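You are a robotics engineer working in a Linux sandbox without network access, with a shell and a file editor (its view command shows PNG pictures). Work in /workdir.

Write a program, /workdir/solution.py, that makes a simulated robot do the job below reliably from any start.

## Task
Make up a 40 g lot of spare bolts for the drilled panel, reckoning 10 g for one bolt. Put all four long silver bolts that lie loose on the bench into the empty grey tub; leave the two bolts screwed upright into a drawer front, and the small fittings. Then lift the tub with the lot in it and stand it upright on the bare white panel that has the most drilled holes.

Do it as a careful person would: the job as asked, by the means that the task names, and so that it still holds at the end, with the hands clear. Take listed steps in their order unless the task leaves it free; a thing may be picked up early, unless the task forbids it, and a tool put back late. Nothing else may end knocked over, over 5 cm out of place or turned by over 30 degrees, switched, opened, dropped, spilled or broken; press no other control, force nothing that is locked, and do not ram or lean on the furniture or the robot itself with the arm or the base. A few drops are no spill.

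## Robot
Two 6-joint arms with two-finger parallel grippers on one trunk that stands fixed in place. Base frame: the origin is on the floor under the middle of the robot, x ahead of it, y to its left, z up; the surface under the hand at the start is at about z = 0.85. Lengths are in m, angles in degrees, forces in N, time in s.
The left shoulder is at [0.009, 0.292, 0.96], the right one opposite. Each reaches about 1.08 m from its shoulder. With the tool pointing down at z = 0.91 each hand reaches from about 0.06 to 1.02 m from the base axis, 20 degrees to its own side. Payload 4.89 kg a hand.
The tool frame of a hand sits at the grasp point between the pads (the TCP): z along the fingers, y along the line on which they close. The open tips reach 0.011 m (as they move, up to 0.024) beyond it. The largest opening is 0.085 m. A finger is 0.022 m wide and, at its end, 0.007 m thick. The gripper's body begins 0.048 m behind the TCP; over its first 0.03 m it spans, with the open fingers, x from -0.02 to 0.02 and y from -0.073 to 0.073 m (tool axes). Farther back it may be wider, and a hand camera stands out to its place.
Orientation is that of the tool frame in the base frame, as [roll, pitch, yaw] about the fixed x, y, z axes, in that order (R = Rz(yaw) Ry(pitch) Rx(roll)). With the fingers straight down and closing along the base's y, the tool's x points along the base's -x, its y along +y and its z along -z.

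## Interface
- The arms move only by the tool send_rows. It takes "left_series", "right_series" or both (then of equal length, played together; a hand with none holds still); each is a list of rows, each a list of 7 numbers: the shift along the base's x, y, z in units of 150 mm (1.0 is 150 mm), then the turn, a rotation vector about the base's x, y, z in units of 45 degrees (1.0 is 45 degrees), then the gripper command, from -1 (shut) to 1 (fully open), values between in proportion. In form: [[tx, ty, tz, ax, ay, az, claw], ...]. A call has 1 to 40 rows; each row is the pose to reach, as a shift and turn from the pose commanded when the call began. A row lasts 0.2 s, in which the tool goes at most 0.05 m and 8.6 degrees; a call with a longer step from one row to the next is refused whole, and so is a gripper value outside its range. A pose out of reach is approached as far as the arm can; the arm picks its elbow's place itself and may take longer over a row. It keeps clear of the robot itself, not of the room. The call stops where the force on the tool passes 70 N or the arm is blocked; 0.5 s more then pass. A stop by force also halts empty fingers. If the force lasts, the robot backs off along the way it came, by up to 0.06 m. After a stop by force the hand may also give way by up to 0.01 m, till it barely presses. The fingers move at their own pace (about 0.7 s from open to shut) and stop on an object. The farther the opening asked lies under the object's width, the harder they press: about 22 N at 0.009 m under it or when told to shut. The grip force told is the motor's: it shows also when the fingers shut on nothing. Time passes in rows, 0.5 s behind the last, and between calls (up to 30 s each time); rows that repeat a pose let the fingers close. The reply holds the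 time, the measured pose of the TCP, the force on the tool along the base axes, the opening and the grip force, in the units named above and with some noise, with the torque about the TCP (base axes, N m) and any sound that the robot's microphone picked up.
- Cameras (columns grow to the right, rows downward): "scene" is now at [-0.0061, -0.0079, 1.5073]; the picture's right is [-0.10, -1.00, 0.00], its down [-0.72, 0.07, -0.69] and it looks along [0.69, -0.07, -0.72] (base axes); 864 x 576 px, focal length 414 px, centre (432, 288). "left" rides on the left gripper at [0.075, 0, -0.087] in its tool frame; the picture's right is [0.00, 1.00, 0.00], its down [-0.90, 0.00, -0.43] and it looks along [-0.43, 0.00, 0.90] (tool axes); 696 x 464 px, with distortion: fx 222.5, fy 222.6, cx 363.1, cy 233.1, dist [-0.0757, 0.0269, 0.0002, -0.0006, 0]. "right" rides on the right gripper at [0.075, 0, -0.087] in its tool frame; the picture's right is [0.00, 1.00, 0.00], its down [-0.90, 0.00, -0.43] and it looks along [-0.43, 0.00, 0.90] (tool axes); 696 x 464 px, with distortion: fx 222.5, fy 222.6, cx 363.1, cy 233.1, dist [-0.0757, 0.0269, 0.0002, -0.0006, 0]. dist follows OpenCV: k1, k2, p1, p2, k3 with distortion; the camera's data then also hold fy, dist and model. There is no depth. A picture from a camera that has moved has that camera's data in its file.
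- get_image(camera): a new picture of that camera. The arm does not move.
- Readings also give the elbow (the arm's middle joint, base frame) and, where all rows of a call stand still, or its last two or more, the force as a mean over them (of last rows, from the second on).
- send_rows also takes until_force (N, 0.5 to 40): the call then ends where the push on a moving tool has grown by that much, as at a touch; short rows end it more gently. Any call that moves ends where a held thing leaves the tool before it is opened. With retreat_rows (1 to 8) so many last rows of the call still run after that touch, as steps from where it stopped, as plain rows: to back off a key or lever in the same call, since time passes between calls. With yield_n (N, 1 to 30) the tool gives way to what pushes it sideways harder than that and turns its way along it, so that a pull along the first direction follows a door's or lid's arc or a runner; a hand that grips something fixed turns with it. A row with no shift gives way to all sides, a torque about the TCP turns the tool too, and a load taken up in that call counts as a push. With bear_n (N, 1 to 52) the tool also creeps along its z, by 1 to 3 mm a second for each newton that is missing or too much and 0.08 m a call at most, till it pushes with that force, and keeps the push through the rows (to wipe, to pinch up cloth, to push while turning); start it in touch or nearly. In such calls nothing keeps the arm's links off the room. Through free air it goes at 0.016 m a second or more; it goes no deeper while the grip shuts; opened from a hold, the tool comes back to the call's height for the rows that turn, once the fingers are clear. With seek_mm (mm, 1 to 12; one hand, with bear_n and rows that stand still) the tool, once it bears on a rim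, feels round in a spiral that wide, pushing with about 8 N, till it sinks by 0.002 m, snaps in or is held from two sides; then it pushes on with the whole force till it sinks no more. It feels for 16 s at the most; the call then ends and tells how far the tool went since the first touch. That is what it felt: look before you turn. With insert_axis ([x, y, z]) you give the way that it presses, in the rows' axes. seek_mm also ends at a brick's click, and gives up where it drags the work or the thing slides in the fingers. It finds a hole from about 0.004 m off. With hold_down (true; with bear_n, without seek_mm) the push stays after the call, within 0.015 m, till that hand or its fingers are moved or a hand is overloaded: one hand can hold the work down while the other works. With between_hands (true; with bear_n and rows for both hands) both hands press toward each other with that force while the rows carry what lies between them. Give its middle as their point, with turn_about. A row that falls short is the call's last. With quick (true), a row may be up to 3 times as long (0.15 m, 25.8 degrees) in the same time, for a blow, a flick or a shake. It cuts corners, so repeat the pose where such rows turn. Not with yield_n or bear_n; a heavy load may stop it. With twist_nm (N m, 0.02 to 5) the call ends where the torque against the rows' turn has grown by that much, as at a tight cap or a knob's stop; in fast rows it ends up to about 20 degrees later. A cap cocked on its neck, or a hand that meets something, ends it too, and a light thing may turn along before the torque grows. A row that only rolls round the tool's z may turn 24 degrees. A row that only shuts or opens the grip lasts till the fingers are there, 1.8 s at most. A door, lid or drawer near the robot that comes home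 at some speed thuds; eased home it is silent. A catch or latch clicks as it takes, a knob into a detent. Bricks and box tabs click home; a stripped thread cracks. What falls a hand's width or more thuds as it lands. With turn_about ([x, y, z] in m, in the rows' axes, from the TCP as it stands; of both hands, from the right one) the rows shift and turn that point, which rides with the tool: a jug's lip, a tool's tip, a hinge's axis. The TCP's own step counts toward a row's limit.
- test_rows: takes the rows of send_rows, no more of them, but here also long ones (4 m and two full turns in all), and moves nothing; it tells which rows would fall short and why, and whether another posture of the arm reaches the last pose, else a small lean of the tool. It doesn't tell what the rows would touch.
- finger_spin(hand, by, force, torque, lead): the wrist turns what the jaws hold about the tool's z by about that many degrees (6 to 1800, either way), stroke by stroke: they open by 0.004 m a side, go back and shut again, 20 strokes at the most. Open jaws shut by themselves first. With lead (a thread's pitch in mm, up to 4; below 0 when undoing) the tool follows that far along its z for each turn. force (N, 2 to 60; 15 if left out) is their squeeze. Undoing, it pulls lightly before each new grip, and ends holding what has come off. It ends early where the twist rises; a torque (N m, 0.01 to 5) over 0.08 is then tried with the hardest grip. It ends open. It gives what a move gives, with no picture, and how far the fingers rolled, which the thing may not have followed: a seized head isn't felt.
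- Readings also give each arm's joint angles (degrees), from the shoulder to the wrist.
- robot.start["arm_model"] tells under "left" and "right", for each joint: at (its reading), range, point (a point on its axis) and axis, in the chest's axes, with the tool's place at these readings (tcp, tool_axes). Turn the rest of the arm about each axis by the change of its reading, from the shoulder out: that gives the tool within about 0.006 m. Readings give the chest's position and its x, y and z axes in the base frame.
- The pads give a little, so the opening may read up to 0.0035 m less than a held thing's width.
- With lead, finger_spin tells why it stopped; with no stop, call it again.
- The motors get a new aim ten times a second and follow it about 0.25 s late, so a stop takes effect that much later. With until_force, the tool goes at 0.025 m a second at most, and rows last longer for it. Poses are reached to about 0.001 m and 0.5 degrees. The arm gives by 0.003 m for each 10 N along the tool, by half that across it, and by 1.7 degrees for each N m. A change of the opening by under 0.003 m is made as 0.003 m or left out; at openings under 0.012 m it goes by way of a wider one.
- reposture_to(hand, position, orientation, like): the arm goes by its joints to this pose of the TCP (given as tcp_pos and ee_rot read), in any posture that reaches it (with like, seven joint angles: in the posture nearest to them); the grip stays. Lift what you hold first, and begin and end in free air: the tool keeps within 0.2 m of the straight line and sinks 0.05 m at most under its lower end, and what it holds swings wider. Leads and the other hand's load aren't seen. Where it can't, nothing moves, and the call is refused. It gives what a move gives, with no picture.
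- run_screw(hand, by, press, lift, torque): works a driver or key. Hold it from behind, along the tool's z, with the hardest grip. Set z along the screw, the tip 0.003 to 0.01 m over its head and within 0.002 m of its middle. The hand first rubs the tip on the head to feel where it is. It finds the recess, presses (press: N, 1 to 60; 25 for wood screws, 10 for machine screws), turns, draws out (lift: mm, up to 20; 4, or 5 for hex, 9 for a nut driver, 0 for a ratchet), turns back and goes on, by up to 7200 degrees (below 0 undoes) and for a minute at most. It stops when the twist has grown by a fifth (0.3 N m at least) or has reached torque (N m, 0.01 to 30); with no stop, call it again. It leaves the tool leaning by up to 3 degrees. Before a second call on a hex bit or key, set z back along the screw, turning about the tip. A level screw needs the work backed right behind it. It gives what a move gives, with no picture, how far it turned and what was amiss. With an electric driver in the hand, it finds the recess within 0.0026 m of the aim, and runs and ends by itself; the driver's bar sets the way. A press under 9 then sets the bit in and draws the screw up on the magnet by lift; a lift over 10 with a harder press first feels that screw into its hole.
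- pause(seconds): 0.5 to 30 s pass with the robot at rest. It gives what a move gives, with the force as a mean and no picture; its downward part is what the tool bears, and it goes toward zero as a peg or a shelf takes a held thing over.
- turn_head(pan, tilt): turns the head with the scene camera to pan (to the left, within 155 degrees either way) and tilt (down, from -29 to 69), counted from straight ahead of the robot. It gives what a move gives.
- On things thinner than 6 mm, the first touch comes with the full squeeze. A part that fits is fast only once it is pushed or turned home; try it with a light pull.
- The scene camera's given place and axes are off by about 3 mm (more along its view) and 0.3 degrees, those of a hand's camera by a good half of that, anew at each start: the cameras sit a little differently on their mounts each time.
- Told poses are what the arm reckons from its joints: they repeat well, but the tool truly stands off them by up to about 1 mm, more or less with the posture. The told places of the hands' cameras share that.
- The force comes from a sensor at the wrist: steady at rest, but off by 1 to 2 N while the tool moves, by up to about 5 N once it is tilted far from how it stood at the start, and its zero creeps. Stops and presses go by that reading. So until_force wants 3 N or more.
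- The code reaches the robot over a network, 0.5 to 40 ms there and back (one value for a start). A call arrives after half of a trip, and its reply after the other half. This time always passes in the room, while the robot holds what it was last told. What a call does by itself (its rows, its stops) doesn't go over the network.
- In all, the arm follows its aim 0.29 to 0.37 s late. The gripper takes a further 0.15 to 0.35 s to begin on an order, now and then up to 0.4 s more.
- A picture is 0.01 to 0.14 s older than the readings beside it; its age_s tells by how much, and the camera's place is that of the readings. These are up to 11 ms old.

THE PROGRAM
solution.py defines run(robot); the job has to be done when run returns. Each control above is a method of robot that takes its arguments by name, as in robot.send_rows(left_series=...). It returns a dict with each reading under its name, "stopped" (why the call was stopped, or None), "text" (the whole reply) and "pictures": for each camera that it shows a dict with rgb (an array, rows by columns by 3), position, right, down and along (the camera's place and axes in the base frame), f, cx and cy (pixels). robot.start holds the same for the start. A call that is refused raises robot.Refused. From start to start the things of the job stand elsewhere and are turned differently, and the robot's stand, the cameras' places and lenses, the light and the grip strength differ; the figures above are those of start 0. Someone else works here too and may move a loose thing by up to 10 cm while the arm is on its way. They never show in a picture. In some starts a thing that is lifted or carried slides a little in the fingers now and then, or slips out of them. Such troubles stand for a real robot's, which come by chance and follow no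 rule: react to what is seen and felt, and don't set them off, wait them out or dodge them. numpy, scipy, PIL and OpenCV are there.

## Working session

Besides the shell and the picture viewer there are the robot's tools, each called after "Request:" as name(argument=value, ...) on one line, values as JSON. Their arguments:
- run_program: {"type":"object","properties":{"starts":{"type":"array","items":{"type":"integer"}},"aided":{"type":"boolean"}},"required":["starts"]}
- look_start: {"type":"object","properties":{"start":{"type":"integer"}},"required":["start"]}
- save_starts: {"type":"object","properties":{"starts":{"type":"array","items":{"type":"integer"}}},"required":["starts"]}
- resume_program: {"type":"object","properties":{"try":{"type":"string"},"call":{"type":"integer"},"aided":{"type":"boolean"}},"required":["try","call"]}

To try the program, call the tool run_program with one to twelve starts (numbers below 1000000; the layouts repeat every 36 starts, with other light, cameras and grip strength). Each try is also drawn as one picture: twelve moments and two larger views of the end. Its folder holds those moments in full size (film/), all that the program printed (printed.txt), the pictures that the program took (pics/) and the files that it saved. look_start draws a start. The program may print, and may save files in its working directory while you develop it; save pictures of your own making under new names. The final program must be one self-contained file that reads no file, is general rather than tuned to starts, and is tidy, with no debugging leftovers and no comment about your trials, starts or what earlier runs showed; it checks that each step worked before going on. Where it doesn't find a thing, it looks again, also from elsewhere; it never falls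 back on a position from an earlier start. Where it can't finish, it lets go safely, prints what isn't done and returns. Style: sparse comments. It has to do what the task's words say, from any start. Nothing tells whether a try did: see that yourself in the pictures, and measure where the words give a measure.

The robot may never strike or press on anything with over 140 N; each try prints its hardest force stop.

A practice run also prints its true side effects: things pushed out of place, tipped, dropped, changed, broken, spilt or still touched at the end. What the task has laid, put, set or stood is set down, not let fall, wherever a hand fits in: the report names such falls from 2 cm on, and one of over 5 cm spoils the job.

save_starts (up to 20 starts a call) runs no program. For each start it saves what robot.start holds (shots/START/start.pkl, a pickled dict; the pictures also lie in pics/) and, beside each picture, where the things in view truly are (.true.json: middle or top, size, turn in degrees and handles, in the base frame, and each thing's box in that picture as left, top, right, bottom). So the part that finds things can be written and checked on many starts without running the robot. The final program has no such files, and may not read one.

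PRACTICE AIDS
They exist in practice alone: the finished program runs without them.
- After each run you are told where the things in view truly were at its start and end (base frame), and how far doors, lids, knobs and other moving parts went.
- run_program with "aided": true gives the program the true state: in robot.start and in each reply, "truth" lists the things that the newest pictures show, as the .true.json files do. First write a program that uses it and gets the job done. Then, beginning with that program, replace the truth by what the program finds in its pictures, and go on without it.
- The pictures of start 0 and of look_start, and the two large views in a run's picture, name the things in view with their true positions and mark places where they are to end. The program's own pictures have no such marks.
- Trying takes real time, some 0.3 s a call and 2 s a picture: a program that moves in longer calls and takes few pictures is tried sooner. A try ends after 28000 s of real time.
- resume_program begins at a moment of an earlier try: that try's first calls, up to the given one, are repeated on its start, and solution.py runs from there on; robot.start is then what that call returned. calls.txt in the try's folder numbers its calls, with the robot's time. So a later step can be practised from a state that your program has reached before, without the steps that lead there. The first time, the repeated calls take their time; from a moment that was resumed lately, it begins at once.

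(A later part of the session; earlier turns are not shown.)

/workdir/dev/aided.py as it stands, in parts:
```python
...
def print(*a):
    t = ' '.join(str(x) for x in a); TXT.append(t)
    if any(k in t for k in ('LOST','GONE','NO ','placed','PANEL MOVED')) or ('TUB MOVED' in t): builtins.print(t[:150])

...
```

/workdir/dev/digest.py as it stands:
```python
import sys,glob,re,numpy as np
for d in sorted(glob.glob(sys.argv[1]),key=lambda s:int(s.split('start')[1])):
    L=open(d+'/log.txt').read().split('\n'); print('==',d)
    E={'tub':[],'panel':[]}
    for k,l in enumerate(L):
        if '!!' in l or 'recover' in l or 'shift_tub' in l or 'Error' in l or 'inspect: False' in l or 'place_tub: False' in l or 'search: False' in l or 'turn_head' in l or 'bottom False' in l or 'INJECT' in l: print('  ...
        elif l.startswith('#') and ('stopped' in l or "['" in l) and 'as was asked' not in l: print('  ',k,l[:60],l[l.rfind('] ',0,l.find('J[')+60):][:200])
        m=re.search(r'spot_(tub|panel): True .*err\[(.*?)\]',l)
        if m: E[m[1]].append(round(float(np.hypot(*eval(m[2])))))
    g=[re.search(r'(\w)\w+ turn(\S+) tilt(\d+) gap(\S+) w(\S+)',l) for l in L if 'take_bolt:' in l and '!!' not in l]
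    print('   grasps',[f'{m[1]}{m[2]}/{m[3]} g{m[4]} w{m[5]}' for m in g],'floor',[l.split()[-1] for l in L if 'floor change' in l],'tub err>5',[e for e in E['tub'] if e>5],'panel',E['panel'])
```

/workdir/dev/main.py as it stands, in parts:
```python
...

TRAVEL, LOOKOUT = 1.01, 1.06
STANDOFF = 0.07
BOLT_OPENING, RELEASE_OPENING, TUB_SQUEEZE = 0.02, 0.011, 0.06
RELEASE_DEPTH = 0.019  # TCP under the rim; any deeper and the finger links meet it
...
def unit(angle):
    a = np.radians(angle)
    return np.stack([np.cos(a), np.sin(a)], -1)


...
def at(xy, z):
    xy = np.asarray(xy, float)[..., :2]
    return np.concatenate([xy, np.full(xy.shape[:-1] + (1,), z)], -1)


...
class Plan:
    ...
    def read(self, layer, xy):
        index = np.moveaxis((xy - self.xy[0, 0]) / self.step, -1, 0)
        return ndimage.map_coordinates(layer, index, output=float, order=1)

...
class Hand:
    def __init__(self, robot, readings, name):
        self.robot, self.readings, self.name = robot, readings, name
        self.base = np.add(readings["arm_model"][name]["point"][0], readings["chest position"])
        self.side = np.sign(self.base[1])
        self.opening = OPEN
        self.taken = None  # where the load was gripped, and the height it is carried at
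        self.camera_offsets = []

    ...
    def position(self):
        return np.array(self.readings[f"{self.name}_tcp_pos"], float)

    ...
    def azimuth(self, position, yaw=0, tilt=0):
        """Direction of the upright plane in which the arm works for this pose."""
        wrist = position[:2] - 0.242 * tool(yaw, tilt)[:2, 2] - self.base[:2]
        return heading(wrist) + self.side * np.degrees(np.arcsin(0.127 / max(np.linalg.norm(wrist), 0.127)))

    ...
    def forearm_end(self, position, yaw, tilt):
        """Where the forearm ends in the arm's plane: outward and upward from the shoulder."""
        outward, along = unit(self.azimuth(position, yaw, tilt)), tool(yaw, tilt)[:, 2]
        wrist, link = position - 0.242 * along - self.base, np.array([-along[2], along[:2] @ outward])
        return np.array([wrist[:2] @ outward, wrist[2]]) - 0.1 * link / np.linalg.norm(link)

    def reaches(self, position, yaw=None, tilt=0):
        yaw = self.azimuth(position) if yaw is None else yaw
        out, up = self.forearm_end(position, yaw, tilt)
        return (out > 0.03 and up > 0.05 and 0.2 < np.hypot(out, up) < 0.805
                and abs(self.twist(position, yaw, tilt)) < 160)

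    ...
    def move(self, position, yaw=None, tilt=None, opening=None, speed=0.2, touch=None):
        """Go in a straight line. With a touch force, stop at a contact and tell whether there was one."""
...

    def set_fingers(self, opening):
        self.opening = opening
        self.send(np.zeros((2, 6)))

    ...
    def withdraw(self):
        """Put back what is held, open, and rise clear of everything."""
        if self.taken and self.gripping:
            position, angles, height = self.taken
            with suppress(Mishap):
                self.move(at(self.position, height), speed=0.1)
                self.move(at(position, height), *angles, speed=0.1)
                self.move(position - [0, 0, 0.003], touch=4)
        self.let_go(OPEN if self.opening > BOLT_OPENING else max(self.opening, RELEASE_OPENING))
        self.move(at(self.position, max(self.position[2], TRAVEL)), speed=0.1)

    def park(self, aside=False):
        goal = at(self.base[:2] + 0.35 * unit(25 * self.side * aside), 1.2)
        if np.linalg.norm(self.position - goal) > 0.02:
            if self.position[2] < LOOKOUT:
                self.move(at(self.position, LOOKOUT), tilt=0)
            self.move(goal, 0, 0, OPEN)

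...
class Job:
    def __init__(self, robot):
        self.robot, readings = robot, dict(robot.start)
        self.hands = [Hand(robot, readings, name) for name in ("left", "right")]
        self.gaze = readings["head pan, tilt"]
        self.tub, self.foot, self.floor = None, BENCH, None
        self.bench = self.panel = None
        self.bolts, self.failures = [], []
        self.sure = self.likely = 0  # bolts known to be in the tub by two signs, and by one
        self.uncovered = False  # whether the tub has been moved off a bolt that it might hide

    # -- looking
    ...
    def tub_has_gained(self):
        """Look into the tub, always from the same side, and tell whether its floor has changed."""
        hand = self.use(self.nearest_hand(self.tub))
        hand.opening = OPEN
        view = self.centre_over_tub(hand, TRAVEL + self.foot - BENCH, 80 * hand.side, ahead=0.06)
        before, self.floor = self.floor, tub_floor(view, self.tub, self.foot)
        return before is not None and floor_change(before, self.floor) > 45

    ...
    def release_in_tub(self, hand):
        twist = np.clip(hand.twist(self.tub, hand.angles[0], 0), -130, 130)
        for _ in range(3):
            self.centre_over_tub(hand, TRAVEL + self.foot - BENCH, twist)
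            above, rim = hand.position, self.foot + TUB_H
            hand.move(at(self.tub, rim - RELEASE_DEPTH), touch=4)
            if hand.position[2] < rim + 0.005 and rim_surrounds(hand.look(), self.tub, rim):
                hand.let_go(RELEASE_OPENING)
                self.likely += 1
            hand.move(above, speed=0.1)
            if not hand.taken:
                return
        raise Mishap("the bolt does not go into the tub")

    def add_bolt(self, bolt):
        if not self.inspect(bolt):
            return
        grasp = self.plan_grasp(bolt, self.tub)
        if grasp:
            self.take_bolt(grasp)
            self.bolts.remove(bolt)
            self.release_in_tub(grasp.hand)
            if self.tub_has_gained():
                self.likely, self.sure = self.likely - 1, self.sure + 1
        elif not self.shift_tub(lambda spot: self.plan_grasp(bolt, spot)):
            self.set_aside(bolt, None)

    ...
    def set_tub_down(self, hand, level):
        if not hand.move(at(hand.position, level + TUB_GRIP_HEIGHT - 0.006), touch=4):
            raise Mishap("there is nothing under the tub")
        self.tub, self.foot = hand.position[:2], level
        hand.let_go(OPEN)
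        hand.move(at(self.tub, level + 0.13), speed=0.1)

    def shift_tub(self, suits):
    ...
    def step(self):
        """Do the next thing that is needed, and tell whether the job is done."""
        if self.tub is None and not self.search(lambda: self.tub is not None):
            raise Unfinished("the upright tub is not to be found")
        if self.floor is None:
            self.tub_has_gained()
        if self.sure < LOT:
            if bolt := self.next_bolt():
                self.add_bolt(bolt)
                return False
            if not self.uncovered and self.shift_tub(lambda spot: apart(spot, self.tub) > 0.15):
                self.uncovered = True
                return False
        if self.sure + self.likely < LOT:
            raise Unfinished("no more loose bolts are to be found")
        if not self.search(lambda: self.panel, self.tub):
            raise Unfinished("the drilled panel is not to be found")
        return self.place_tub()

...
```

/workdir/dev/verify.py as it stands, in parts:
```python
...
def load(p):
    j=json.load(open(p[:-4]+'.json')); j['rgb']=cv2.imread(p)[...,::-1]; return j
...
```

View /workdir/dev/s1.png

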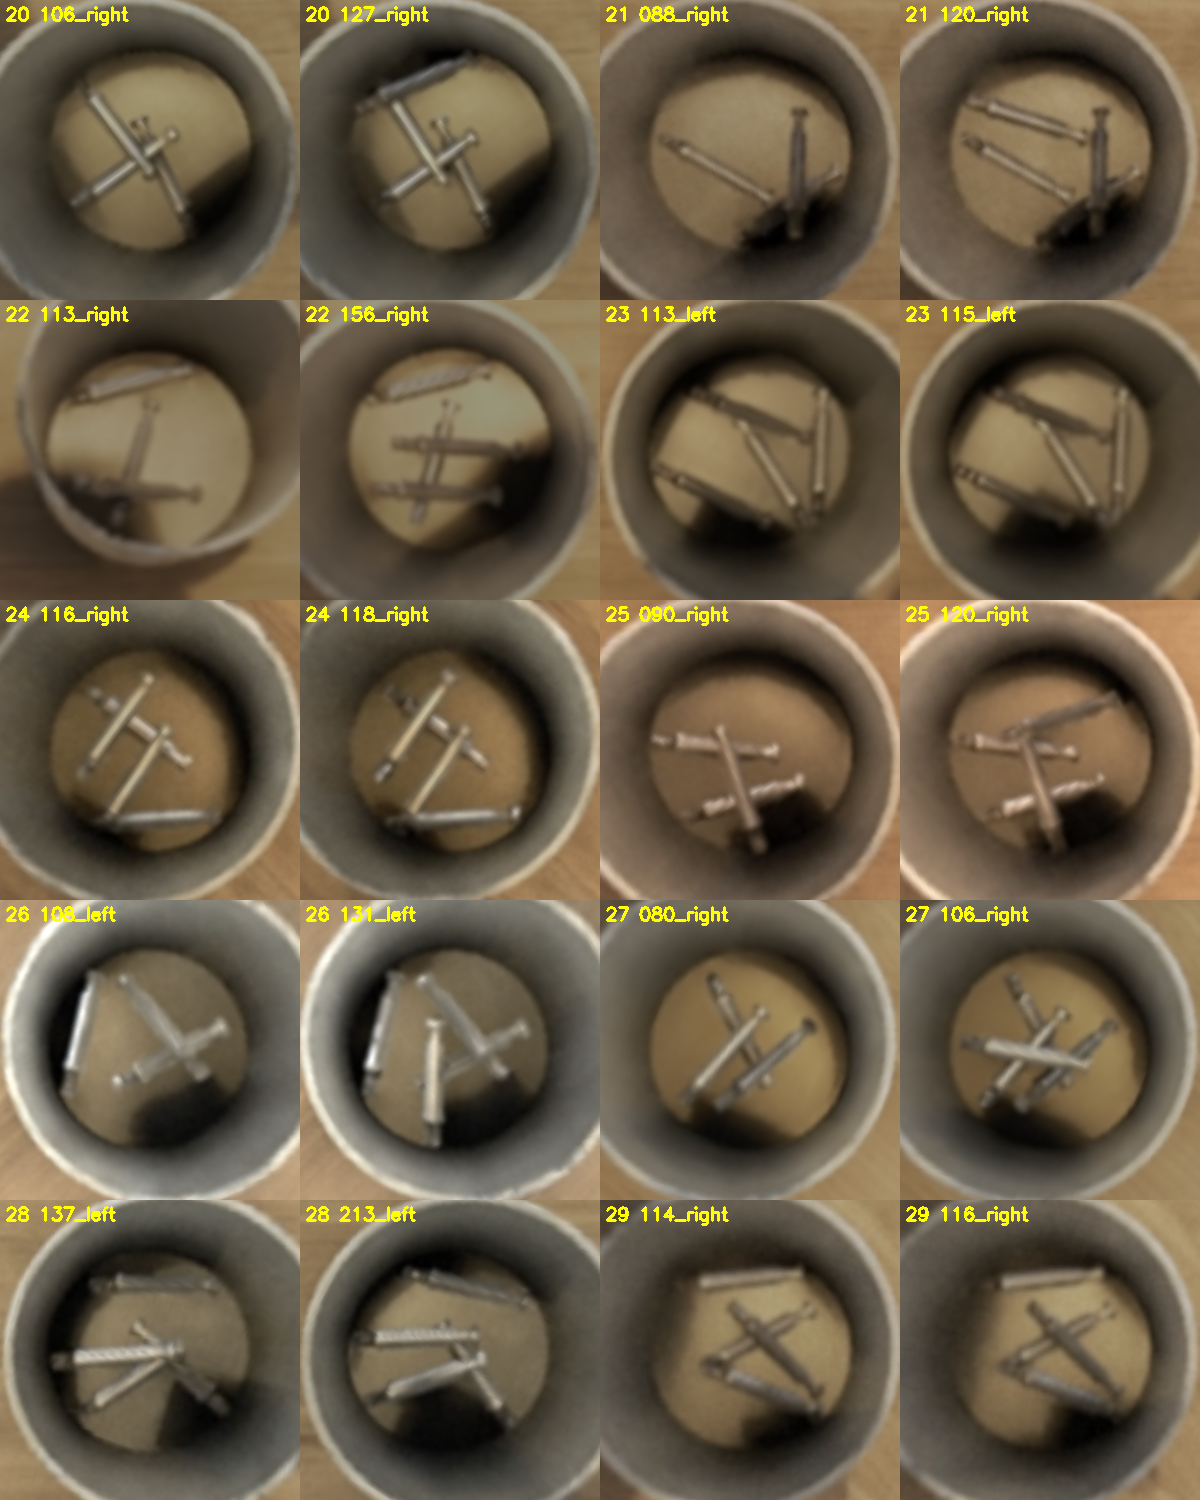

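```bash
cd /workdir && python - <<'EOF'
import glob,json,os
for p in sorted(glob.glob('runs/016_start28/pics/*.json')):
    j=json.load(open(p)); print(os.path.basename(p)[:-5], j['position'], j['along'])
EOF
sed -n 55,80p runs/016_start28/calls.txt; wc -l runs/016_start28/calls.txt; ls runs/016_start28/film
```

```text
000_left [0.4091, 0.2822, 1.2535] [0.4339, 0.0006, -0.901]
000_right [0.4263, -0.2493, 1.3046] [0.4314, 0.0003, -0.9022]
000_scene [-0.001, -0.0091, 1.5174] [0.7695, -0.0825, -0.6333]
003_scene [-0.0011, -0.0091, 1.5174] [0.7695, -0.0822, -0.6333]
007_left [0.6134, 0.2106, 1.098] [0.1223, 0.4114, -0.9033]
009_left [0.6223, 0.2115, 1.098] [0.1277, 0.4103, -0.903]
013_left [0.5985, 0.1514, 1.0979] [-0.4237, -0.0699, -0.9032]
017_left [0.5439, 0.1409, 1.0489] [0.169, 0.0273, -0.9852]
026_left [0.6806, 0.2782, 1.0976] [-0.3096, -0.2969, -0.9033]
029_left [0.6797, 0.2765, 1.0037] [-0.3089, -0.2962, -0.9039]
035_left [0.6218, 0.2107, 1.0981] [0.125, 0.4093, -0.9037]
038_left [0.5908, -0.1548, 1.0976] [-0.0065, 0.4367, -0.8996]
042_left [0.6033, -0.0919, 1.049] [-0.0104, -0.1718, -0.9851]
051_left [0.6266, 0.1509, 1.098] [-0.0036, 0.4273, -0.9041]
053_left [0.627, 0.151, 1.004] [-0.0037, 0.4271, -0.9042]
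058_left [0.6208, 0.2116, 1.0974] [0.1258, 0.4137, -0.9017]
064_right [0.6817, -0.2065, 1.0976] [0.2717, -0.3354, -0.9021]
068_right [0.7197, -0.252, 1.049] [-0.1039, 0.127, -0.9864]
077_right [0.5785, 0.2847, 1.0971] [0.2709, -0.3359, -0.9021]
079_right [0.5797, 0.284, 1.0041] [0.2709, -0.3352, -0.9024]
098_scene [-0.001, -0.009, 1.5174] [0.7695, -0.0822, -0.6333]
099_scene [-0.001, -0.0091, 1.5174] [0.7695, -0.0822, -0.6333]
101_scene [-0.0147, 0.0393, 1.5092] [0.6201, 0.342, -0.7061]
104_scene [-0.0245, -0.0533, 1.5092] [0.5348, -0.4641, -0.7061]
109_left [0.517, 0.2377, 1.1477] [0.4293, -0.0442, -0.9021]
111_left [0.4948, 0.3541, 1.1482] [0.4303, 0.0526, -0.9011]
113_left [0.5024, 0.121, 1.1468] [0.4118, -0.1424, -0.9001]
116_left [0.6169, 0.4225, 1.1486] [0.4193, 0.0945, -0.9029]
118_left [0.7002, 0.2273, 1.0981] [0.01, -0.431, -0.9023]
122_left [0.7131, 0.1448, 1.0395] [-0.0659, 0.3296, -0.9418]
130_left [0.6136, 0.2995, 1.0983] [0.0675, -0.4293, -0.9006]
132_left [0.6142, 0.2998, 1.0034] [0.0663, -0.4281, -0.9013]
137_left [0.6211, 0.211, 1.0983] [0.1244, 0.4082, -0.9044]
141_scene [-0.001, -0.009, 1.5175] [0.7701, -0.0821, -0.6326]
143_scene [-0.0149, 0.0394, 1.509] [0.6186, 0.3419, -0.7074]
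146_scene [-0.0248, -0.0535, 1.509] [0.532, -0.4655, -0.7073]
150_left [0.5164, 0.2399, 1.1485] [0.4304, -0.0491, -0.9012]
153_left [0.6132, 0.3202, 1.1471] [0.4396, 0.0167, -0.898]
155_left [0.6194, 0.1483, 1.1482] [0.418, -0.0957, -0.9034]
157_left [0.4745, 0.3539, 1.1473] [0.4346, 0.0593, -0.8987]
159_left [0.4454, 0.1424, 1.1486] [0.4045, -0.1466, -0.9028]
162_left [0.547, 0.0487, 1.1476] [0.3886, -0.179, -0.9039]
164_left [0.5767, 0.4372, 1.1485] [0.4203, 0.1146, -0.9001]
166_left [0.4423, 0.4619, 1.1474] [0.3891, 0.1886, -0.9018]
171_right [0.4443, -0.142, 1.1475] [0.4089, 0.1482, -0.9005]
173_right [0.6181, -0.1507, 1.1477] [0.4217, 0.1023, -0.901]
177_left [0.5451, 0.5544, 1.1478] [0.3785, 0.2112, -0.9012]
181_right [0.5162, -0.2395, 1.1477] [0.4329, 0.0509, -0.9]
183_right [0.7519, -0.199, 1.1475] [0.4258, 0.052, -0.9034]
188_left [0.4796, 0.6528, 1.1483] [0.3128, 0.2958, -0.9026]
190_left [0.6306, 0.6649, 1.1484] [0.3517, 0.2458, -0.9032]
193_right [0.6551, -0.2884, 1.1493] [0.4314, 0.0068, -0.9021]
195_right [0.4365, -0.335, 1.147] [0.4263, -0.0471, -0.9033]
200_scene [-0.0008, -0.0092, 1.5174] [0.7693, -0.0832, -0.6335]
203_left [0.5511, 0.2335, 1.077] [0.4339, -0.0507, -0.8995]
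213_left [0.6719, 0.0675, 1.0982] [0.2065, 0.3766, -0.9031]
217_scene [-0.001, -0.0092, 1.5174] [0.7694, -0.0832, -0.6334]
219_scene [-0.0148, 0.0394, 1.5091] [0.6195, 0.3423, -0.7064]
222_scene [-0.0248, -0.0534, 1.509] [0.5322, -0.4643, -0.708]
226_left [0.5822, 0.117, 1.1483] [0.4092, -0.1275, -0.9035]
228_left [0.5955, 0.2362, 1.1473] [0.436, -0.0484, -0.8986]
230_left [0.4443, 0.1421, 1.1478] [0.4056, -0.1458, -0.9023]
235_right [0.6032, -0.0989, 1.1479] [0.4078, 0.1437, -0.9017]
237_right [0.4686, -0.0896, 1.1474] [0.3927, 0.1856, -0.9007]
241_left [0.4555, 0.2566, 1.1477] [0.4364, -0.0379, -0.899]
245_right [0.5176, -0.205, 1.1484] [0.4297, 0.0801, -0.8994]
247_right [0.677, -0.2009, 1.1492] [0.4243, 0.0637, -0.9033]
250_left [0.575, 0.3537, 1.1475] [0.4294, 0.0507, -0.9018]
252_left [0.4358, 0.3678, 1.1479] [0.4254, 0.0856, -0.9009]
255_right [0.7597, -0.2277, 1.147] [0.4321, 0.0356, -0.9012]
258_right [0.5951, -0.3045, 1.1477] [0.4347, -0.0038, -0.9006]
260_right [0.4353, -0.3042, 1.1475] [0.432, -0.017, -0.9018]
264_left [0.5976, 0.4735, 1.1479] [0.4125, 0.1344, -0.901]
267_right [0.7349, -0.3216, 1.1483] [0.4297, -0.0183, -0.9028]
271_left [0.4636, 0.48, 1.1482] [0.3826, 0.191, -0.904]
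275_right [0.5171, -0.4016, 1.1482] [0.4182, -0.1026, -0.9026]
277_right [0.6578, -0.4219, 1.1472] [0.416, -0.0978, -0.9041]
279_right [0.7852, -0.3923, 1.1485] [0.4303, -0.0542, -0.901]
282_left [0.5857, 0.591, 1.1478] [0.372, 0.2173, -0.9024]
287_scene [-0.001, -0.009, 1.5173] [0.7693, -0.0819, -0.6337]
290_right [0.7362, -0.3315, 1.1482] [0.426, -0.0189, -0.9046]
292_right [0.6136, 0.044, 1.0776] [0.3826, 0.2102, -0.8997]
299_right [0.781, -0.3288, 1.0445] [0.4359, -0.0208, -0.8997]
304_right [0.7511, -0.3278, 1.1177] [0.437, -0.0214, -0.8992]
55 107.2 s send_rows
56 108.0 s send_rows
57 109.5 s send_rows
58 112.0 s send_rows
59 115.9 s send_rows
60 115.9 s get_image
61 120.5 s send_rows
62 120.6 s get_image
63 122.3 s send_rows
64 123.9 s send_rows
65 125.0 s send_rows
66 126.1 s send_rows
67 127.0 s send_rows
68 128.0 s send_rows
69 129.8 s send_rows
70 131.2 s send_rows
71 132.1 s send_rows
72 133.2 s send_rows
73 134.1 s send_rows
74 135.1 s send_rows
75 136.0 s send_rows
76 137.0 s send_rows
77 141.5 s send_rows
78 141.6 s get_image
79 147.2 s get_image
80 153.3 s turn_head
269 runs/016_start28/calls.txt
00_0s.png
01_39s.png
02_64s.png
03_102s.png
04_130s.png
05_172s.png
06_219s.png
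07_286s.png
08_339s.png
09_435s.png
10_511s.png
11_554s.png
```

```bash
cd /workdir && cp solution.py dev/final_v1.py && cat dev/main.py > /tmp/probe.py && cat >> /tmp/probe.py <<'EOF'


def run(robot):
    import pickle
    readings = dict(robot.start)
    print(sorted(readings))
    if "arm_model" not in readings:
        readings["arm_model"] = ARM
    h = Hand(robot, readings, "right")
    h.opening = RELEASE_OPENING
    print("at", h.position, h.angles, "stretch", np.linalg.norm(h.forearm_end(h.position, *h.angles)),
          "at lookout", np.linalg.norm(h.forearm_end(at(h.position, LOOKOUT), *h.angles)))
    for k in range(3):
        try:
            h.move(at(h.position, LOOKOUT), tilt=0)
        except Mishap as m:
            print(m)
        print(h.position, h.angles, np.linalg.norm(h.forearm_end(h.position, *h.angles)))
        print(readings["text"][:900])
EOF
python - <<'EOF'
import pickle,glob
p=sorted(glob.glob('/workdir/shots/*/start.pkl'))[0]
s=pickle.load(open(p,'rb'))
import json
open('/tmp/probe.py','a').write('\nARM = '+repr(json.loads(json.dumps(s['arm_model'])))+'\n')
EOF
cp /tmp/probe.py solution.py
```

```text
(no output)
```

Request:
resume_program(try="runs/016_start28", call=64, aided=true)

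```text
start 28: the program ran to its end; ended at 127 s after 3 calls; force stops 0; side effects: none; picture: runs/017_start28/film.png
truly, at the start (base frame, m): spare cam bolt middle [0.6, -0.138, 0.853], turned 180.0 degrees; glue tub middle [0.626, 0.225, 0.893], turned -50.0 degrees; spare cam bolt middle [0.692, -0.221, 0.853], turned -140.0 degrees; spare cam bolt middle [0.588, 0.148, 0.853], turned -80.0 degrees; spare cam bolt middle [0.7, 0.222, 0.853], turned 180.0 degrees; drilled panel middle [0.859, -0.334, 0.857], turned -71.0 degrees
truly, at the end (base frame, m): spare cam bolt middle [0.604, 0.226, 0.857], turned -1.0 degrees; glue tub middle [0.626, 0.225, 0.893], turned -50.0 degrees; spare cam bolt middle [0.636, 0.217, 0.86], turned 60.0 degrees; spare cam bolt middle [0.632, 0.235, 0.857], turned -44.0 degrees; spare cam bolt middle [0.7, 0.222, 0.853], turned 180.0 degrees; drilled panel middle [0.859, -0.334, 0.857], turned -71.0 degrees; side panel runner roller middle [0.818, 0.214, 0.868], turned to 0.0 degrees (shut 0.0, open 360.0); drawer runner middle [0.821, 0.35, 0.867], turned -91.0 degrees; runner side panel middle [0.84, 0.35, 0.856], turned -91.0 degrees; drawer knob middle [0.867, 0.015, 0.871], turned -89.0 degrees; right bench drawer middle [0.706, 0.07, 0.729], slid to 0.0 (shut 0.0, open 0.38); plain drawer front middle [0.867, 0.015, 0.856], turned -89.0 degrees; inspection sticker middle [0.823, -0.086, 0.862], turned -83.0 degrees; screwdriver bit middle [1.018, 0.37, 1.018], turned to 0.0 degrees (shut 0.0, open 360.0); amber-label battery middle [1.002, 0.133, 0.882], turned -170.0 degrees; clutch collar middle [1.022, 0.4, 1.018], turned to 315.0 degrees (shut 0.0, open 315.0)
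truly, parts that move: side panel runner roller turns from 0 (shut) to 360 (open) degrees: 0 at the start, 0 to 0 on the way, 0 at the end; right bench drawer slides from 0 (shut) to 380 (open) mm: 0 at the start, 0 to 0 on the way, 0 at the end; screwdriver bit turns from 0 (shut) to 360 (open) degrees: 0 at the start, 0 to 0 on the way, 0 at the end; clutch collar turns from 0 (shut) to 315 (open) degrees: 315 at the start, 315 to 315 on the way, 315 at the end; screwdriver trigger slides from 0 (shut) to 7 (open) mm: -0 at the start, -0 to -0 on the way, -0 at the end
2
left_grasp_force: 0.2
left_joint angles: [-47.3, -21.9, 0.0, 99.0, 77.1, 90.2, -47.0]
left_elbow: [-0.042, 0.2989, 1.3539]
right_tcp_pos: [0.6254, 0.2245, 1.0519]
right_ee_rot: [179.8, -0.1, 128.9]
right_force: [-0.6, -0.3, -0.2]
right_moment: [0.07, -0.07, 0.01]
right_grip_width: 0.0108
right_grasp_force: 0.0
right_joint angles: [39.7, 65.4, 0.0, 1.2, 66.7, 89.9, 90.8]
right_elbow: [0.3529, -0.168, 1.1371]
right hand out of reach, approached as far as the arm can: row 2 (row 2: joint 3 at its end (1 is at the shoulder); short by 0.008 m and 0.0 degrees)
right joints allow a turn about the tool's z of: [80.0, -260.0]
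chest position: [0.0, -0.0001, 0.9598]
chest axes: [[1.0, 0.0, 0.0], [0.0, 1.0, 0.0], [0.0, 0.0, 1.
[0.6242 0.222  1.0591] (np.float64(-51.097381951627185), np.float64(-0.30002284673559815)) 0.8199076964777476
time_s: 126.0
left_tcp_pos: [0.3775, 0.5675, 1.1998]
left_ee_rot: [179.9, -0.2, -179.7]
left_force: [0.0, 0.0, -0.4]
left_moment: [-0.01, 0.0, 0.02]
left_grip_width: 0.0852
left_grasp_force: 0.1
left_joint angles: [-47.3, -21.9, 0.0, 99.0, 77.1, 90.2, -47.0]
left_elbow: [-0.042, 0.2989, 1.3539]
right_tcp_pos: [0.6242, 0.222, 1.0591]
right_ee_rot: [179.5, 0.3, 128.9]
right_force: [-0.4, -0.1, -0.3]
right_moment: [0.04, -0.05, 0.0]
right_grip_width: 0.0108
right_grasp_force: 0.0
right_joint angles: [39.8, 64.0, 0.0, 3.0, 67.4, 90.3, 90.9]
right_elbow: [0.3489, -0.1701, 1.1469]
right joints allow a turn about the tool's z of: [0.0, 0.0]
chest position: [0.0, -0.0001, 0.9598]
chest axes: [[1.0, 0.0, 0.0], [0.0, 1.0, 0.0], [0.0, 0.0, 1.0]]
head pan, tilt: [-6.1, 39.3]
[0.6242 0.2221 1.059 ] (np.float64(-51.097381951627185), np.float64(-0.30002284673559815)) 0.8199352570961934
time_s: 126.9
left_tcp_pos: [0.3775, 0.5675, 1.1997]
left_ee_rot: [179.9, -0.2, -179.7]
left_force: [-0.2, 0.2, -0.2]
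left_moment: [-0.03, -0.02, 0.02]
left_grip_width: 0.0852
left_grasp_force: 0.0
left_joint angles: [-47.3, -21.9, 0.0, 99.0, 77.1, 90.2, -47.0]
left_elbow: [-0.042, 0.2989, 1.3539]
right_tcp_pos: [0.6242, 0.2221, 1.059]
right_ee_rot: [179.5, 0.3, 128.9]
right_force: [-0.5, 0.0, 0.0]
right_moment: [0.02, -0.06, 0.0]
right_grip_width: 0.0108
right_grasp_force: 0.1
right_joint angles: [39.8, 64.0, 0.0, 3.0, 67.4, 90.3, 90.9]
right_elbow: [0.3489, -0.1701, 1.1469]
right joints allow a turn about the tool's z of: [80.0, -260.0]
chest position: [0.0, -0.0001, 0.9598]
chest axes: [[1.0, 0.0, 0.0], [0.0, 1.0, 0.0], [0.0, 0.0, 1.0]]
head pan, tilt: [-6.1, 39.3]
```

```bash
cd /workdir && cp dev/final_v1.py solution.py && md5sum solution.py
```

```text
d8e66de39688808cffcbb4915d1822ab  solution.py
```

```bash
cd /workdir && cp dev/main.py dev/main_v1.py && python - <<'EOF'
s=open('dev/main.py').read()
def rep(a,b):
    global s
    assert s.count(a)==1,(a,s.count(a))
    s=s.replace(a,b)
rep("""TRAVEL, LOOKOUT = 1.01, 1.06
""","""TRAVEL, LOOKOUT = 1.01, 1.06
STRETCH = 0.805  # shoulder to the end of the forearm, with the elbow still a little bent
""")
rep("0.2 < np.hypot(out, up) < 0.805","0.2 < np.hypot(out, up) < STRETCH")
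rep("""    def set_fingers(self, opening):
""","""    def rise(self, height, tilt=None):
        \"\"\"Go up to this height, drawing in toward the shoulder as far as the arm's length demands.\"\"\"
        goal, (yaw, tilt_now) = at(self.position, max(self.position[2], height)), self.angles
        tilt = tilt_now if tilt is None else tilt
        while np.linalg.norm(self.forearm_end(goal, yaw, tilt)) > STRETCH + 0.008:
            goal[:2] -= 0.002 * unit(self.azimuth(goal, yaw, tilt))
        self.move(goal, yaw, tilt, speed=0.1)

    def set_fingers(self, opening):
""")
rep("""        self.move(at(self.position, max(self.position[2], TRAVEL)), speed=0.1)
""","""        self.rise(TRAVEL)
""")
rep("""                self.move(at(self.position, LOOKOUT), tilt=0)
""","""                self.rise(LOOKOUT, tilt=0)
""")
rep("""        hand.move(at(self.tub, level + 0.13), speed=0.1)
""","""        hand.rise(level + 0.13)
""")
rep("""        self.uncovered = False  # whether the tub has been moved off a bolt that it might hide
""","""        self.counted = False  # whether the tub has been looked into since the last bolt was let go
        self.uncovered = False  # whether the tub has been moved off a bolt that it might hide
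""")
rep("""                self.likely += 1
            hand.move(above, speed=0.1)
""","""                self.likely, self.counted = self.likely + 1, False
            hand.move(above, speed=0.1)
""")
rep("""            self.release_in_tub(grasp.hand)
            if self.tub_has_gained():
                self.likely, self.sure = self.likely - 1, self.sure + 1
""","""            self.release_in_tub(grasp.hand)
""")
rep("""        if self.floor is None:
            self.tub_has_gained()
""","""        if not self.counted:
            if self.tub_has_gained():
                self.likely, self.sure = self.likely - 1, self.sure + 1
            self.counted = True
""")
open('dev/main.py','w').write(s)
EOF
diff dev/main_v1.py dev/main.py; cat dev/mk.sh; cat dev/tilt.py; cat dev/inject.py; cat dev/trace.py | head -90
```

```text
26a27
> STRETCH = 0.805  # shoulder to the end of the forearm, with the elbow still a little bent
551c552
<         return (out > 0.03 and up > 0.05 and 0.2 < np.hypot(out, up) < 0.805
---
>         return (out > 0.03 and up > 0.05 and 0.2 < np.hypot(out, up) < STRETCH
586a588,595
>     def rise(self, height, tilt=None):
>         """Go up to this height, drawing in toward the shoulder as far as the arm's length demands."""
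>         goal, (yaw, tilt_now) = at(self.position, max(self.position[2], height)), self.angles
>         tilt = tilt_now if tilt is None else tilt
>         while np.linalg.norm(self.forearm_end(goal, yaw, tilt)) > STRETCH + 0.008:
>             goal[:2] -= 0.002 * unit(self.azimuth(goal, yaw, tilt))
>         self.move(goal, yaw, tilt, speed=0.1)
> 
612c621
<         self.move(at(self.position, max(self.position[2], TRAVEL)), speed=0.1)
---
>         self.rise(TRAVEL)
618c627
<                 self.move(at(self.position, LOOKOUT), tilt=0)
---
>                 self.rise(LOOKOUT, tilt=0)
667a677
>         self.counted = False  # whether the tub has been looked into since the last bolt was let go
867c877
<                 self.likely += 1
---
>                 self.likely, self.counted = self.likely + 1, False
881,882d890
<             if self.tub_has_gained():
<                 self.likely, self.sure = self.likely - 1, self.sure + 1
913c921
<         hand.move(at(self.tub, level + 0.13), speed=0.1)
---
>         hand.rise(level + 0.13)
971,972c979,982
<         if self.floor is None:
<             self.tub_has_gained()
---
>         if not self.counted:
>             if self.tub_has_gained():
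>                 self.likely, self.sure = self.likely - 1, self.sure + 1
>             self.counted = True
#!/bin/bash
cd /workdir; cat dev/main.py dev/trace.py "$@" > solution.py; python -c "import solution"

# ======== dev: skip the bolts; force the leaning carry or a relay
_init = Job.__init__
def init(s, robot):
    _init(s, robot); s.sure = LOT
    relay = robot.start['head pan, tilt'][0] in (-3.4, -11.7)
    for h in s.hands:
        def reaches(position, yaw=None, tilt=0, h=h):
            planning = sys._getframe(1).f_code.co_name == 'plan_carry'
            if planning and relay and apart(position, h.base) > 0.72: return False
            if planning and not relay and tilt == 0: return False
            return Hand.reaches(h, position, yaw, tilt)
        h.reaches = reaches
Job.__init__ = init


# ======== dev fault injection
PLAN = {-5.6: ['bolt_mid:2', 'tub_mid:1'], 24.8: ['bolt_over:1', 'bolt_lift:3'], -3.4: ['bolt_rim:2', 'tub_over:1'], -11.7: ['bolt_over:4', 'tub_lift:1'], 34.3: ['bolt_mid:1', 'bolt_mid:3', 'tub_edge:1']}
SEEN = {}
def stack():
    f, out = sys._getframe(2), []
    while f: out.append(f.f_code.co_name); f = f.f_back
    return out
def inject(spy, name, kw):
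    if name != 'send_rows': return
    key = 'left_series' if 'left_series' in kw else 'right_series'
    rows, st = [list(r) for r in kw[key]], stack()
    claw = rows[0][6]
    kinds = []
    far = np.linalg.norm(rows[-1][:2]) * 0.15 > 0.06
    if claw == -1 and 'release_in_tub' in st and 'centre_over_tub' in st and far: kinds = [('bolt_mid', 0.35), ('bolt_rim', 0.72)]
    elif claw == -1 and 'release_in_tub' in st and kw.get('until_force'): kinds = [('bolt_over', 0)]
    elif claw == -1 and 'take' in st and 'move' in st: kinds = [('bolt_lift', 0.4)]
    elif 0.3 < claw < 0.5 and 'carry_tub' in st and far: kinds = [('tub_mid', 0.3), ('tub_edge', 0.7)]
    elif 0.3 < claw < 0.5 and 'set_tub_down' in st: kinds = [('tub_over', 0)]
    elif 0.3 < claw < 0.5 and 'take' in st and 'move' in st: kinds = [('tub_lift', 0.6)]
    for kind, f in kinds:
        SEEN[kind] = SEEN.get(kind, 0) + 1
        if f'{kind}:{SEEN[kind]}' in PLAN.get(spy.start['head pan, tilt'][0], []):
            k = int(f * len(rows)); note('INJECT', kind, k, len(rows))
            here = rows[k - 1][:6] if k else [0] * 6
            wide = -0.6 if claw == -1 else 1
            return {key: rows[:k] + [here + [wide]] * 4 + [here + [claw]] * 3}
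HOOKS.append(inject)


# ======== dev tracing (not part of the final file)
import pickle, sys, time, traceback
TXT, LOG, FLOORS, NOW = [], [], [], {}
def note(*a): TXT.append(' '.join(str(x) for x in a))
def r3(x): return np.round(np.asarray(x, float), 4).tolist()
def true_of(name): return [t for t in NOW.get('truth', []) if t['name'] == name]
class Spy:
    def __init__(s, robot): s.r, s.start, s.Refused, s.n = robot, robot.start, robot.Refused, 0
    def __getattr__(s, name):
        def call(**kw):
            for hook in HOOKS: kw = hook(s, name, kw) or kw
            r = getattr(s.r, name)(**kw); s.n += 1
            if name == 'get_image':
                NOW['truth'] = r.get('truth', [])
                f = sys._getframe(1); names = []
                while f and len(names) < 4: names.append(f.f_code.co_name); f = f.f_back
                names = [n for n in names if n not in ('look', 'head_view', 'wrapped', 'call')]
                cam = kw['camera']
                LOG.append(dict(tag=names[0], cam=cam, opening=NOW.get(cam + '_grip_width'), reply={k: v for k, v in r.items() if k != 'pictures'}))
                note(f'#{s.n} picture {cam} {names[0]}')
            else:
                NOW.update({k: v for k, v in r.items() if k not in ('pictures', 'truth')})
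                if name == 'send_rows':
                    h = 'left' if 'left_series' in kw else 'right'
                    extra = [l for l in r['text'].split('\n') if l.split(':')[0] not in r]
                    note(f"#{s.n} {r['time_s']:.1f} {h} n{len(kw[h+'_series'])} {kw.get('until_force','')} P{r[h+'_tcp_pos']} R{r[h+'_ee_rot']} F{r[h+'_force']} w{r[h+'_grip_width']} J{r[h+'_joint angles']}", r['stopped'] or '', extra or '')
                else: note(f'#{s.n}', name, kw)
            return r
        return call
HOOKS = []
def traced(cls, name, say):
    old = getattr(cls, name)
    def wrapped(self, *a, **k):
        try: out = old(self, *a, **k)
        except (Mishap, Unfinished) as e:
            note(f'   !! {name}: {e!r}'); raise
        note(f'   {name}:', say(self, a, out)); return out
    setattr(cls, name, wrapped)
def err(xy, name):
    ts = true_of(name)
    if not ts or xy is None: return ''
    t = min(ts, key=lambda t: apart(t['centre'], xy))
    return f"err{np.round((np.asarray(xy) - t['centre'][:2]) * 1000, 1).tolist()} yaw{t['yaw']} tilt{t.get('tilt')}"
traced(Job, 'spot_tub', lambda s, a, o: f"{o} {None if s.tub is None else r3(s.tub)} {s.foot} {err(s.tub, 'glue tub')}")
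traced(Job, 'spot_panel', lambda s, a, o: f"{o} " + (f"{r3(s.panel.xy)} a{s.panel.angle} h{s.panel.holes} {err(s.panel.xy, 'drilled panel')}" if s.panel else ''))
traced(Job, 'spot_bolts', lambda s, a, o: [f"{r3(b.xy)} a{b.angle:.0f} d{b.doubt:.2f} {err(b.xy, 'spare cam bolt')}" for b in o])
traced(Job, 'inspect', lambda s, a, o: o)
traced(Job, 'take_bolt', lambda s, a, o: f"{a[0].hand.name} turn{a[0].turn} tilt{a[0].tilt} gap{a[0].clearance(s.tub, s.foot):.3f} w{a[0].hand.width}")
traced(Job, 'release_in_tub', lambda s, a, o: 'ok')
traced(Job, 'tub_has_gained', lambda s, a, o: f"{o} sure{s.sure} likely{s.likely}")
traced(Job, 'shift_tub', lambda s, a, o: f'{o} {r3(s.tub)}')
traced(Job, 'place_tub', lambda s, a, o: o)
traced(Job, 'recover', lambda s, a, o: f"sure{s.sure} likely{s.likely}")
traced(Job, 'search', lambda s, a, o: o)
_fc = floor_change
def floor_change(a, b):
    o = _fc(a, b); FLOORS.append((a, b)); note('   floor change', o); return o
_fr = rim_surrounds
def rim_surrounds(view, xy, z):
    colours, seen = view.sample(at(xy + unit(np.arange(0, 360, 5))[:, None] * [[0.031], [RIM_R + 0.003]], z))
    light = tones(colours)[0][seen.all(1)]
    o = _fr(view, xy, z); note('   rim at bottom', o, len(light), np.percentile(light[:, 1] - light[:, 0], 25) if len(light) else None); return o
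_run = run
def run(robot):
    t = time.process_time()
    try: _run(Spy(robot))
    except Exception: note(traceback.format_exc()); raise
    finally:
        note('cpu', time.process_time() - t)
        open('log.txt', 'w').write('\n'.join(TXT))
        pickle.dump(dict(start={k: v for k, v in robot.start.items() if k != 'pictures'}, log=LOG, floors=FLOORS), open('log.pkl', 'wb'))
```

```bash
cd /workdir && cat > dev/short.py <<'EOF'

# ======== dev: pretend that the arms are shorter
STRETCH = 0.745
EOF
dev/mk.sh dev/short.py
```

```text
(no output)
```

Request:
run_program(starts=[62,64,57], aided=true)

```text
start 62: the program ran to its end; ended at 264 s after 144 calls; force stops 0; side effects: none; picture: runs/018_start62/film.png
truly, at the start (base frame, m): spare cam bolt middle [0.522, 0.397, 0.853], turned -135.0 degrees; glue tub middle [0.409, 0.668, 0.893], turned 177.0 degrees; spare cam bolt middle [0.646, 0.404, 0.853], turned -95.0 degrees; spare cam bolt middle [0.311, 0.591, 0.853], turned -35.0 degrees; spare cam bolt middle [0.338, 0.723, 0.853], turned -135.0 degrees; drilled panel middle [0.86, 0.309, 0.857], turned 6.0 degrees
truly, at the end (base frame, m): glue tub middle [0.86, 0.308, 0.908], turned 126.0 degrees; spare cam bolt middle [0.87, 0.301, 0.875], turned 55.0 degrees; spare cam bolt middle [0.859, 0.311, 0.872], turned 172.0 degrees; drilled panel middle [0.86, 0.309, 0.857], turned 6.0 degrees; inspection sticker middle [0.642, 0.592, 0.862], turned -38.0 degrees
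truly, parts that move: side panel runner roller turns from 0 (shut) to 360 (open) degrees: 0 at the start, 0 to 0 on the way, 0 at the end; right bench drawer slides from 0 (shut) to 380 (open) mm: 0 at the start, 0 to 0 on the way, 0 at the end; screwdriver bit turns from 0 (shut) to 360 (open) degrees: 0 at the start, 0 to 0 on the way, 0 at the end; clutch collar turns from 0 (shut) to 315 (open) degrees: 315 at the start, 315 to 315 on the way, 315 at the end; screwdriver trigger slides from 0 (shut) to 7 (open) mm: -0 at the start, -0 to -0 on the way, -0 at the end
Trying again: the fingers did not get down to the bench.
Done: the tub with the four bolts stands on the drilled panel.

start 64: the program ran to its end; ended at 306 s after 167 calls; force stops 0; side effects: none; picture: runs/018_start64/film.png
truly, at the start (base frame, m): spare cam bolt middle [0.6, -0.138, 0.853], turned 180.0 degrees; glue tub middle [0.626, 0.225, 0.893], turned -50.0 degrees; spare cam bolt middle [0.692, -0.221, 0.853], turned -140.0 degrees; spare cam bolt middle [0.588, 0.148, 0.853], turned -80.0 degrees; spare cam bolt middle [0.7, 0.222, 0.853], turned 180.0 degrees; drilled panel middle [0.859, -0.334, 0.857], turned -71.0 degrees
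truly, at the end (base frame, m): spare cam bolt middle [0.866, -0.322, 0.872], turned -92.0 degrees; glue tub middle [0.86, -0.333, 0.908], turned -96.0 degrees; spare cam bolt middle [0.861, -0.345, 0.875], turned 153.0 degrees; spare cam bolt middle [0.859, -0.332, 0.872], turned -95.0 degrees; spare cam bolt middle [0.848, -0.339, 0.879], turned 92.0 degrees; drilled panel middle [0.859, -0.334, 0.857], turned -71.0 degrees
truly, parts that move: side panel runner roller turns from 0 (shut) to 360 (open) degrees: 0 at the start, 0 to 0 on the way, 0 at the end; right bench drawer slides from 0 (shut) to 380 (open) mm: 0 at the start, 0 to 0 on the way, 0 at the end; screwdriver bit turns from 0 (shut) to 360 (open) degrees: 0 at the start, 0 to 0 on the way, 0 at the end; clutch collar turns from 0 (shut) to 315 (open) degrees: 315 at the start, 315 to 315 on the way, 315 at the end; screwdriver trigger slides from 0 (shut) to 7 (open) mm: -0 at the start, -0 to -0 on the way, -0 at the end
Done: the tub with the four bolts stands on the drilled panel.

start 57: the program ran to its end; ended at 258 s after 141 calls; force stops 0; side effects: none; picture: runs/018_start57/film.png
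truly, at the start (base frame, m): spare cam bolt middle [0.6, -0.188, 0.853], turned -180.0 degrees; glue tub middle [0.683, -0.1, 0.893], turned -148.0 degrees; spare cam bolt middle [0.692, -0.271, 0.853], turned -140.0 degrees; spare cam bolt middle [0.588, 0.098, 0.853], turned -80.0 degrees; spare cam bolt middle [0.7, 0.172, 0.853], turned -180.0 degrees; drilled panel middle [0.766, -0.491, 0.857], turned 131.0 degrees
truly, at the end (base frame, m): glue tub middle [0.765, -0.49, 0.908], turned -177.0 degrees; spare cam bolt middle [0.767, -0.467, 0.872], turned 82.0 degrees; drilled panel middle [0.766, -0.491, 0.857], turned 131.0 degrees
truly, parts that move: right bench drawer slides from 0 (shut) to 380 (open) mm: 0 at the start, 0 to 0 on the way, 0 at the end; side panel runner roller turns from 0 (shut) to 360 (open) degrees: 0 at the start, 0 to 0 on the way, 0 at the end; screwdriver bit turns from 0 (shut) to 360 (open) degrees: 0 at the start, 0 to 0 on the way, 0 at the end; clutch collar turns from 0 (shut) to 315 (open) degrees: 315 at the start, 315 to 315 on the way, 315 at the end
Done: the tub with the four bolts stands on the drilled panel.
```

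```bash
cd /workdir && cp dev/final_v1.py solution.py; python dev/digest.py 'runs/018_start*' | cut -c1-260 | head -80
```

```text
== runs/018_start57
   153    shift_tub: True [0.641, 0.0003]
   grasps ['r180/35 g0.069 w0.0061', 'r180/35 g0.115 w0.0061', 'r180/35 g0.124 w0.0061', 'l0/35 g0.131 w0.0061'] floor ['325', '182', '127', '790', '717'] tub err>5 [] panel [3, 3, 3, 3, 3, 3]
== runs/018_start62
   59    !! take_bolt: Mishap('the fingers did not get down to the bench')
   72    recover: sure1 likely0
   106    shift_tub: True [0.4602, 0.5809]
   grasps ['l0/35 g0.044 w0.006', 'l0/35 g0.020 w0.006', 'l180/35 g0.139 w0.006', 'l0/25 g0.187 w0.006'] floor ['158', '257', '209', '305', '673'] tub err>5 [12, 11, 11, 11] panel [17, 17, 17, 17, 2, 2, 2]
== runs/018_start64
   95    inspect: False
   139    shift_tub: True [0.6368, 0.1224]
   181 #111 turn_head {'pan': 27.2, 'tilt': 45}
   183 #113 turn_head {'pan': -7.8, 'tilt': 30.3}
   187 #114 turn_head {'pan': -42.8, 'tilt': 45}
   189 #116 turn_head {'pan': -7.8, 'tilt': 30.3}
   grasps ['l180/35 g0.033 w0.0059', 'l0/35 g0.181 w0.0059', 'r180/35 g0.294 w0.0059', 'l0/35 g0.070 w0.0059'] floor ['135', '393', '557', '279', '167'] tub err>5 [] panel [5, 5, 5, 5, 9, 3, 5, 1, 1, 1]
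```

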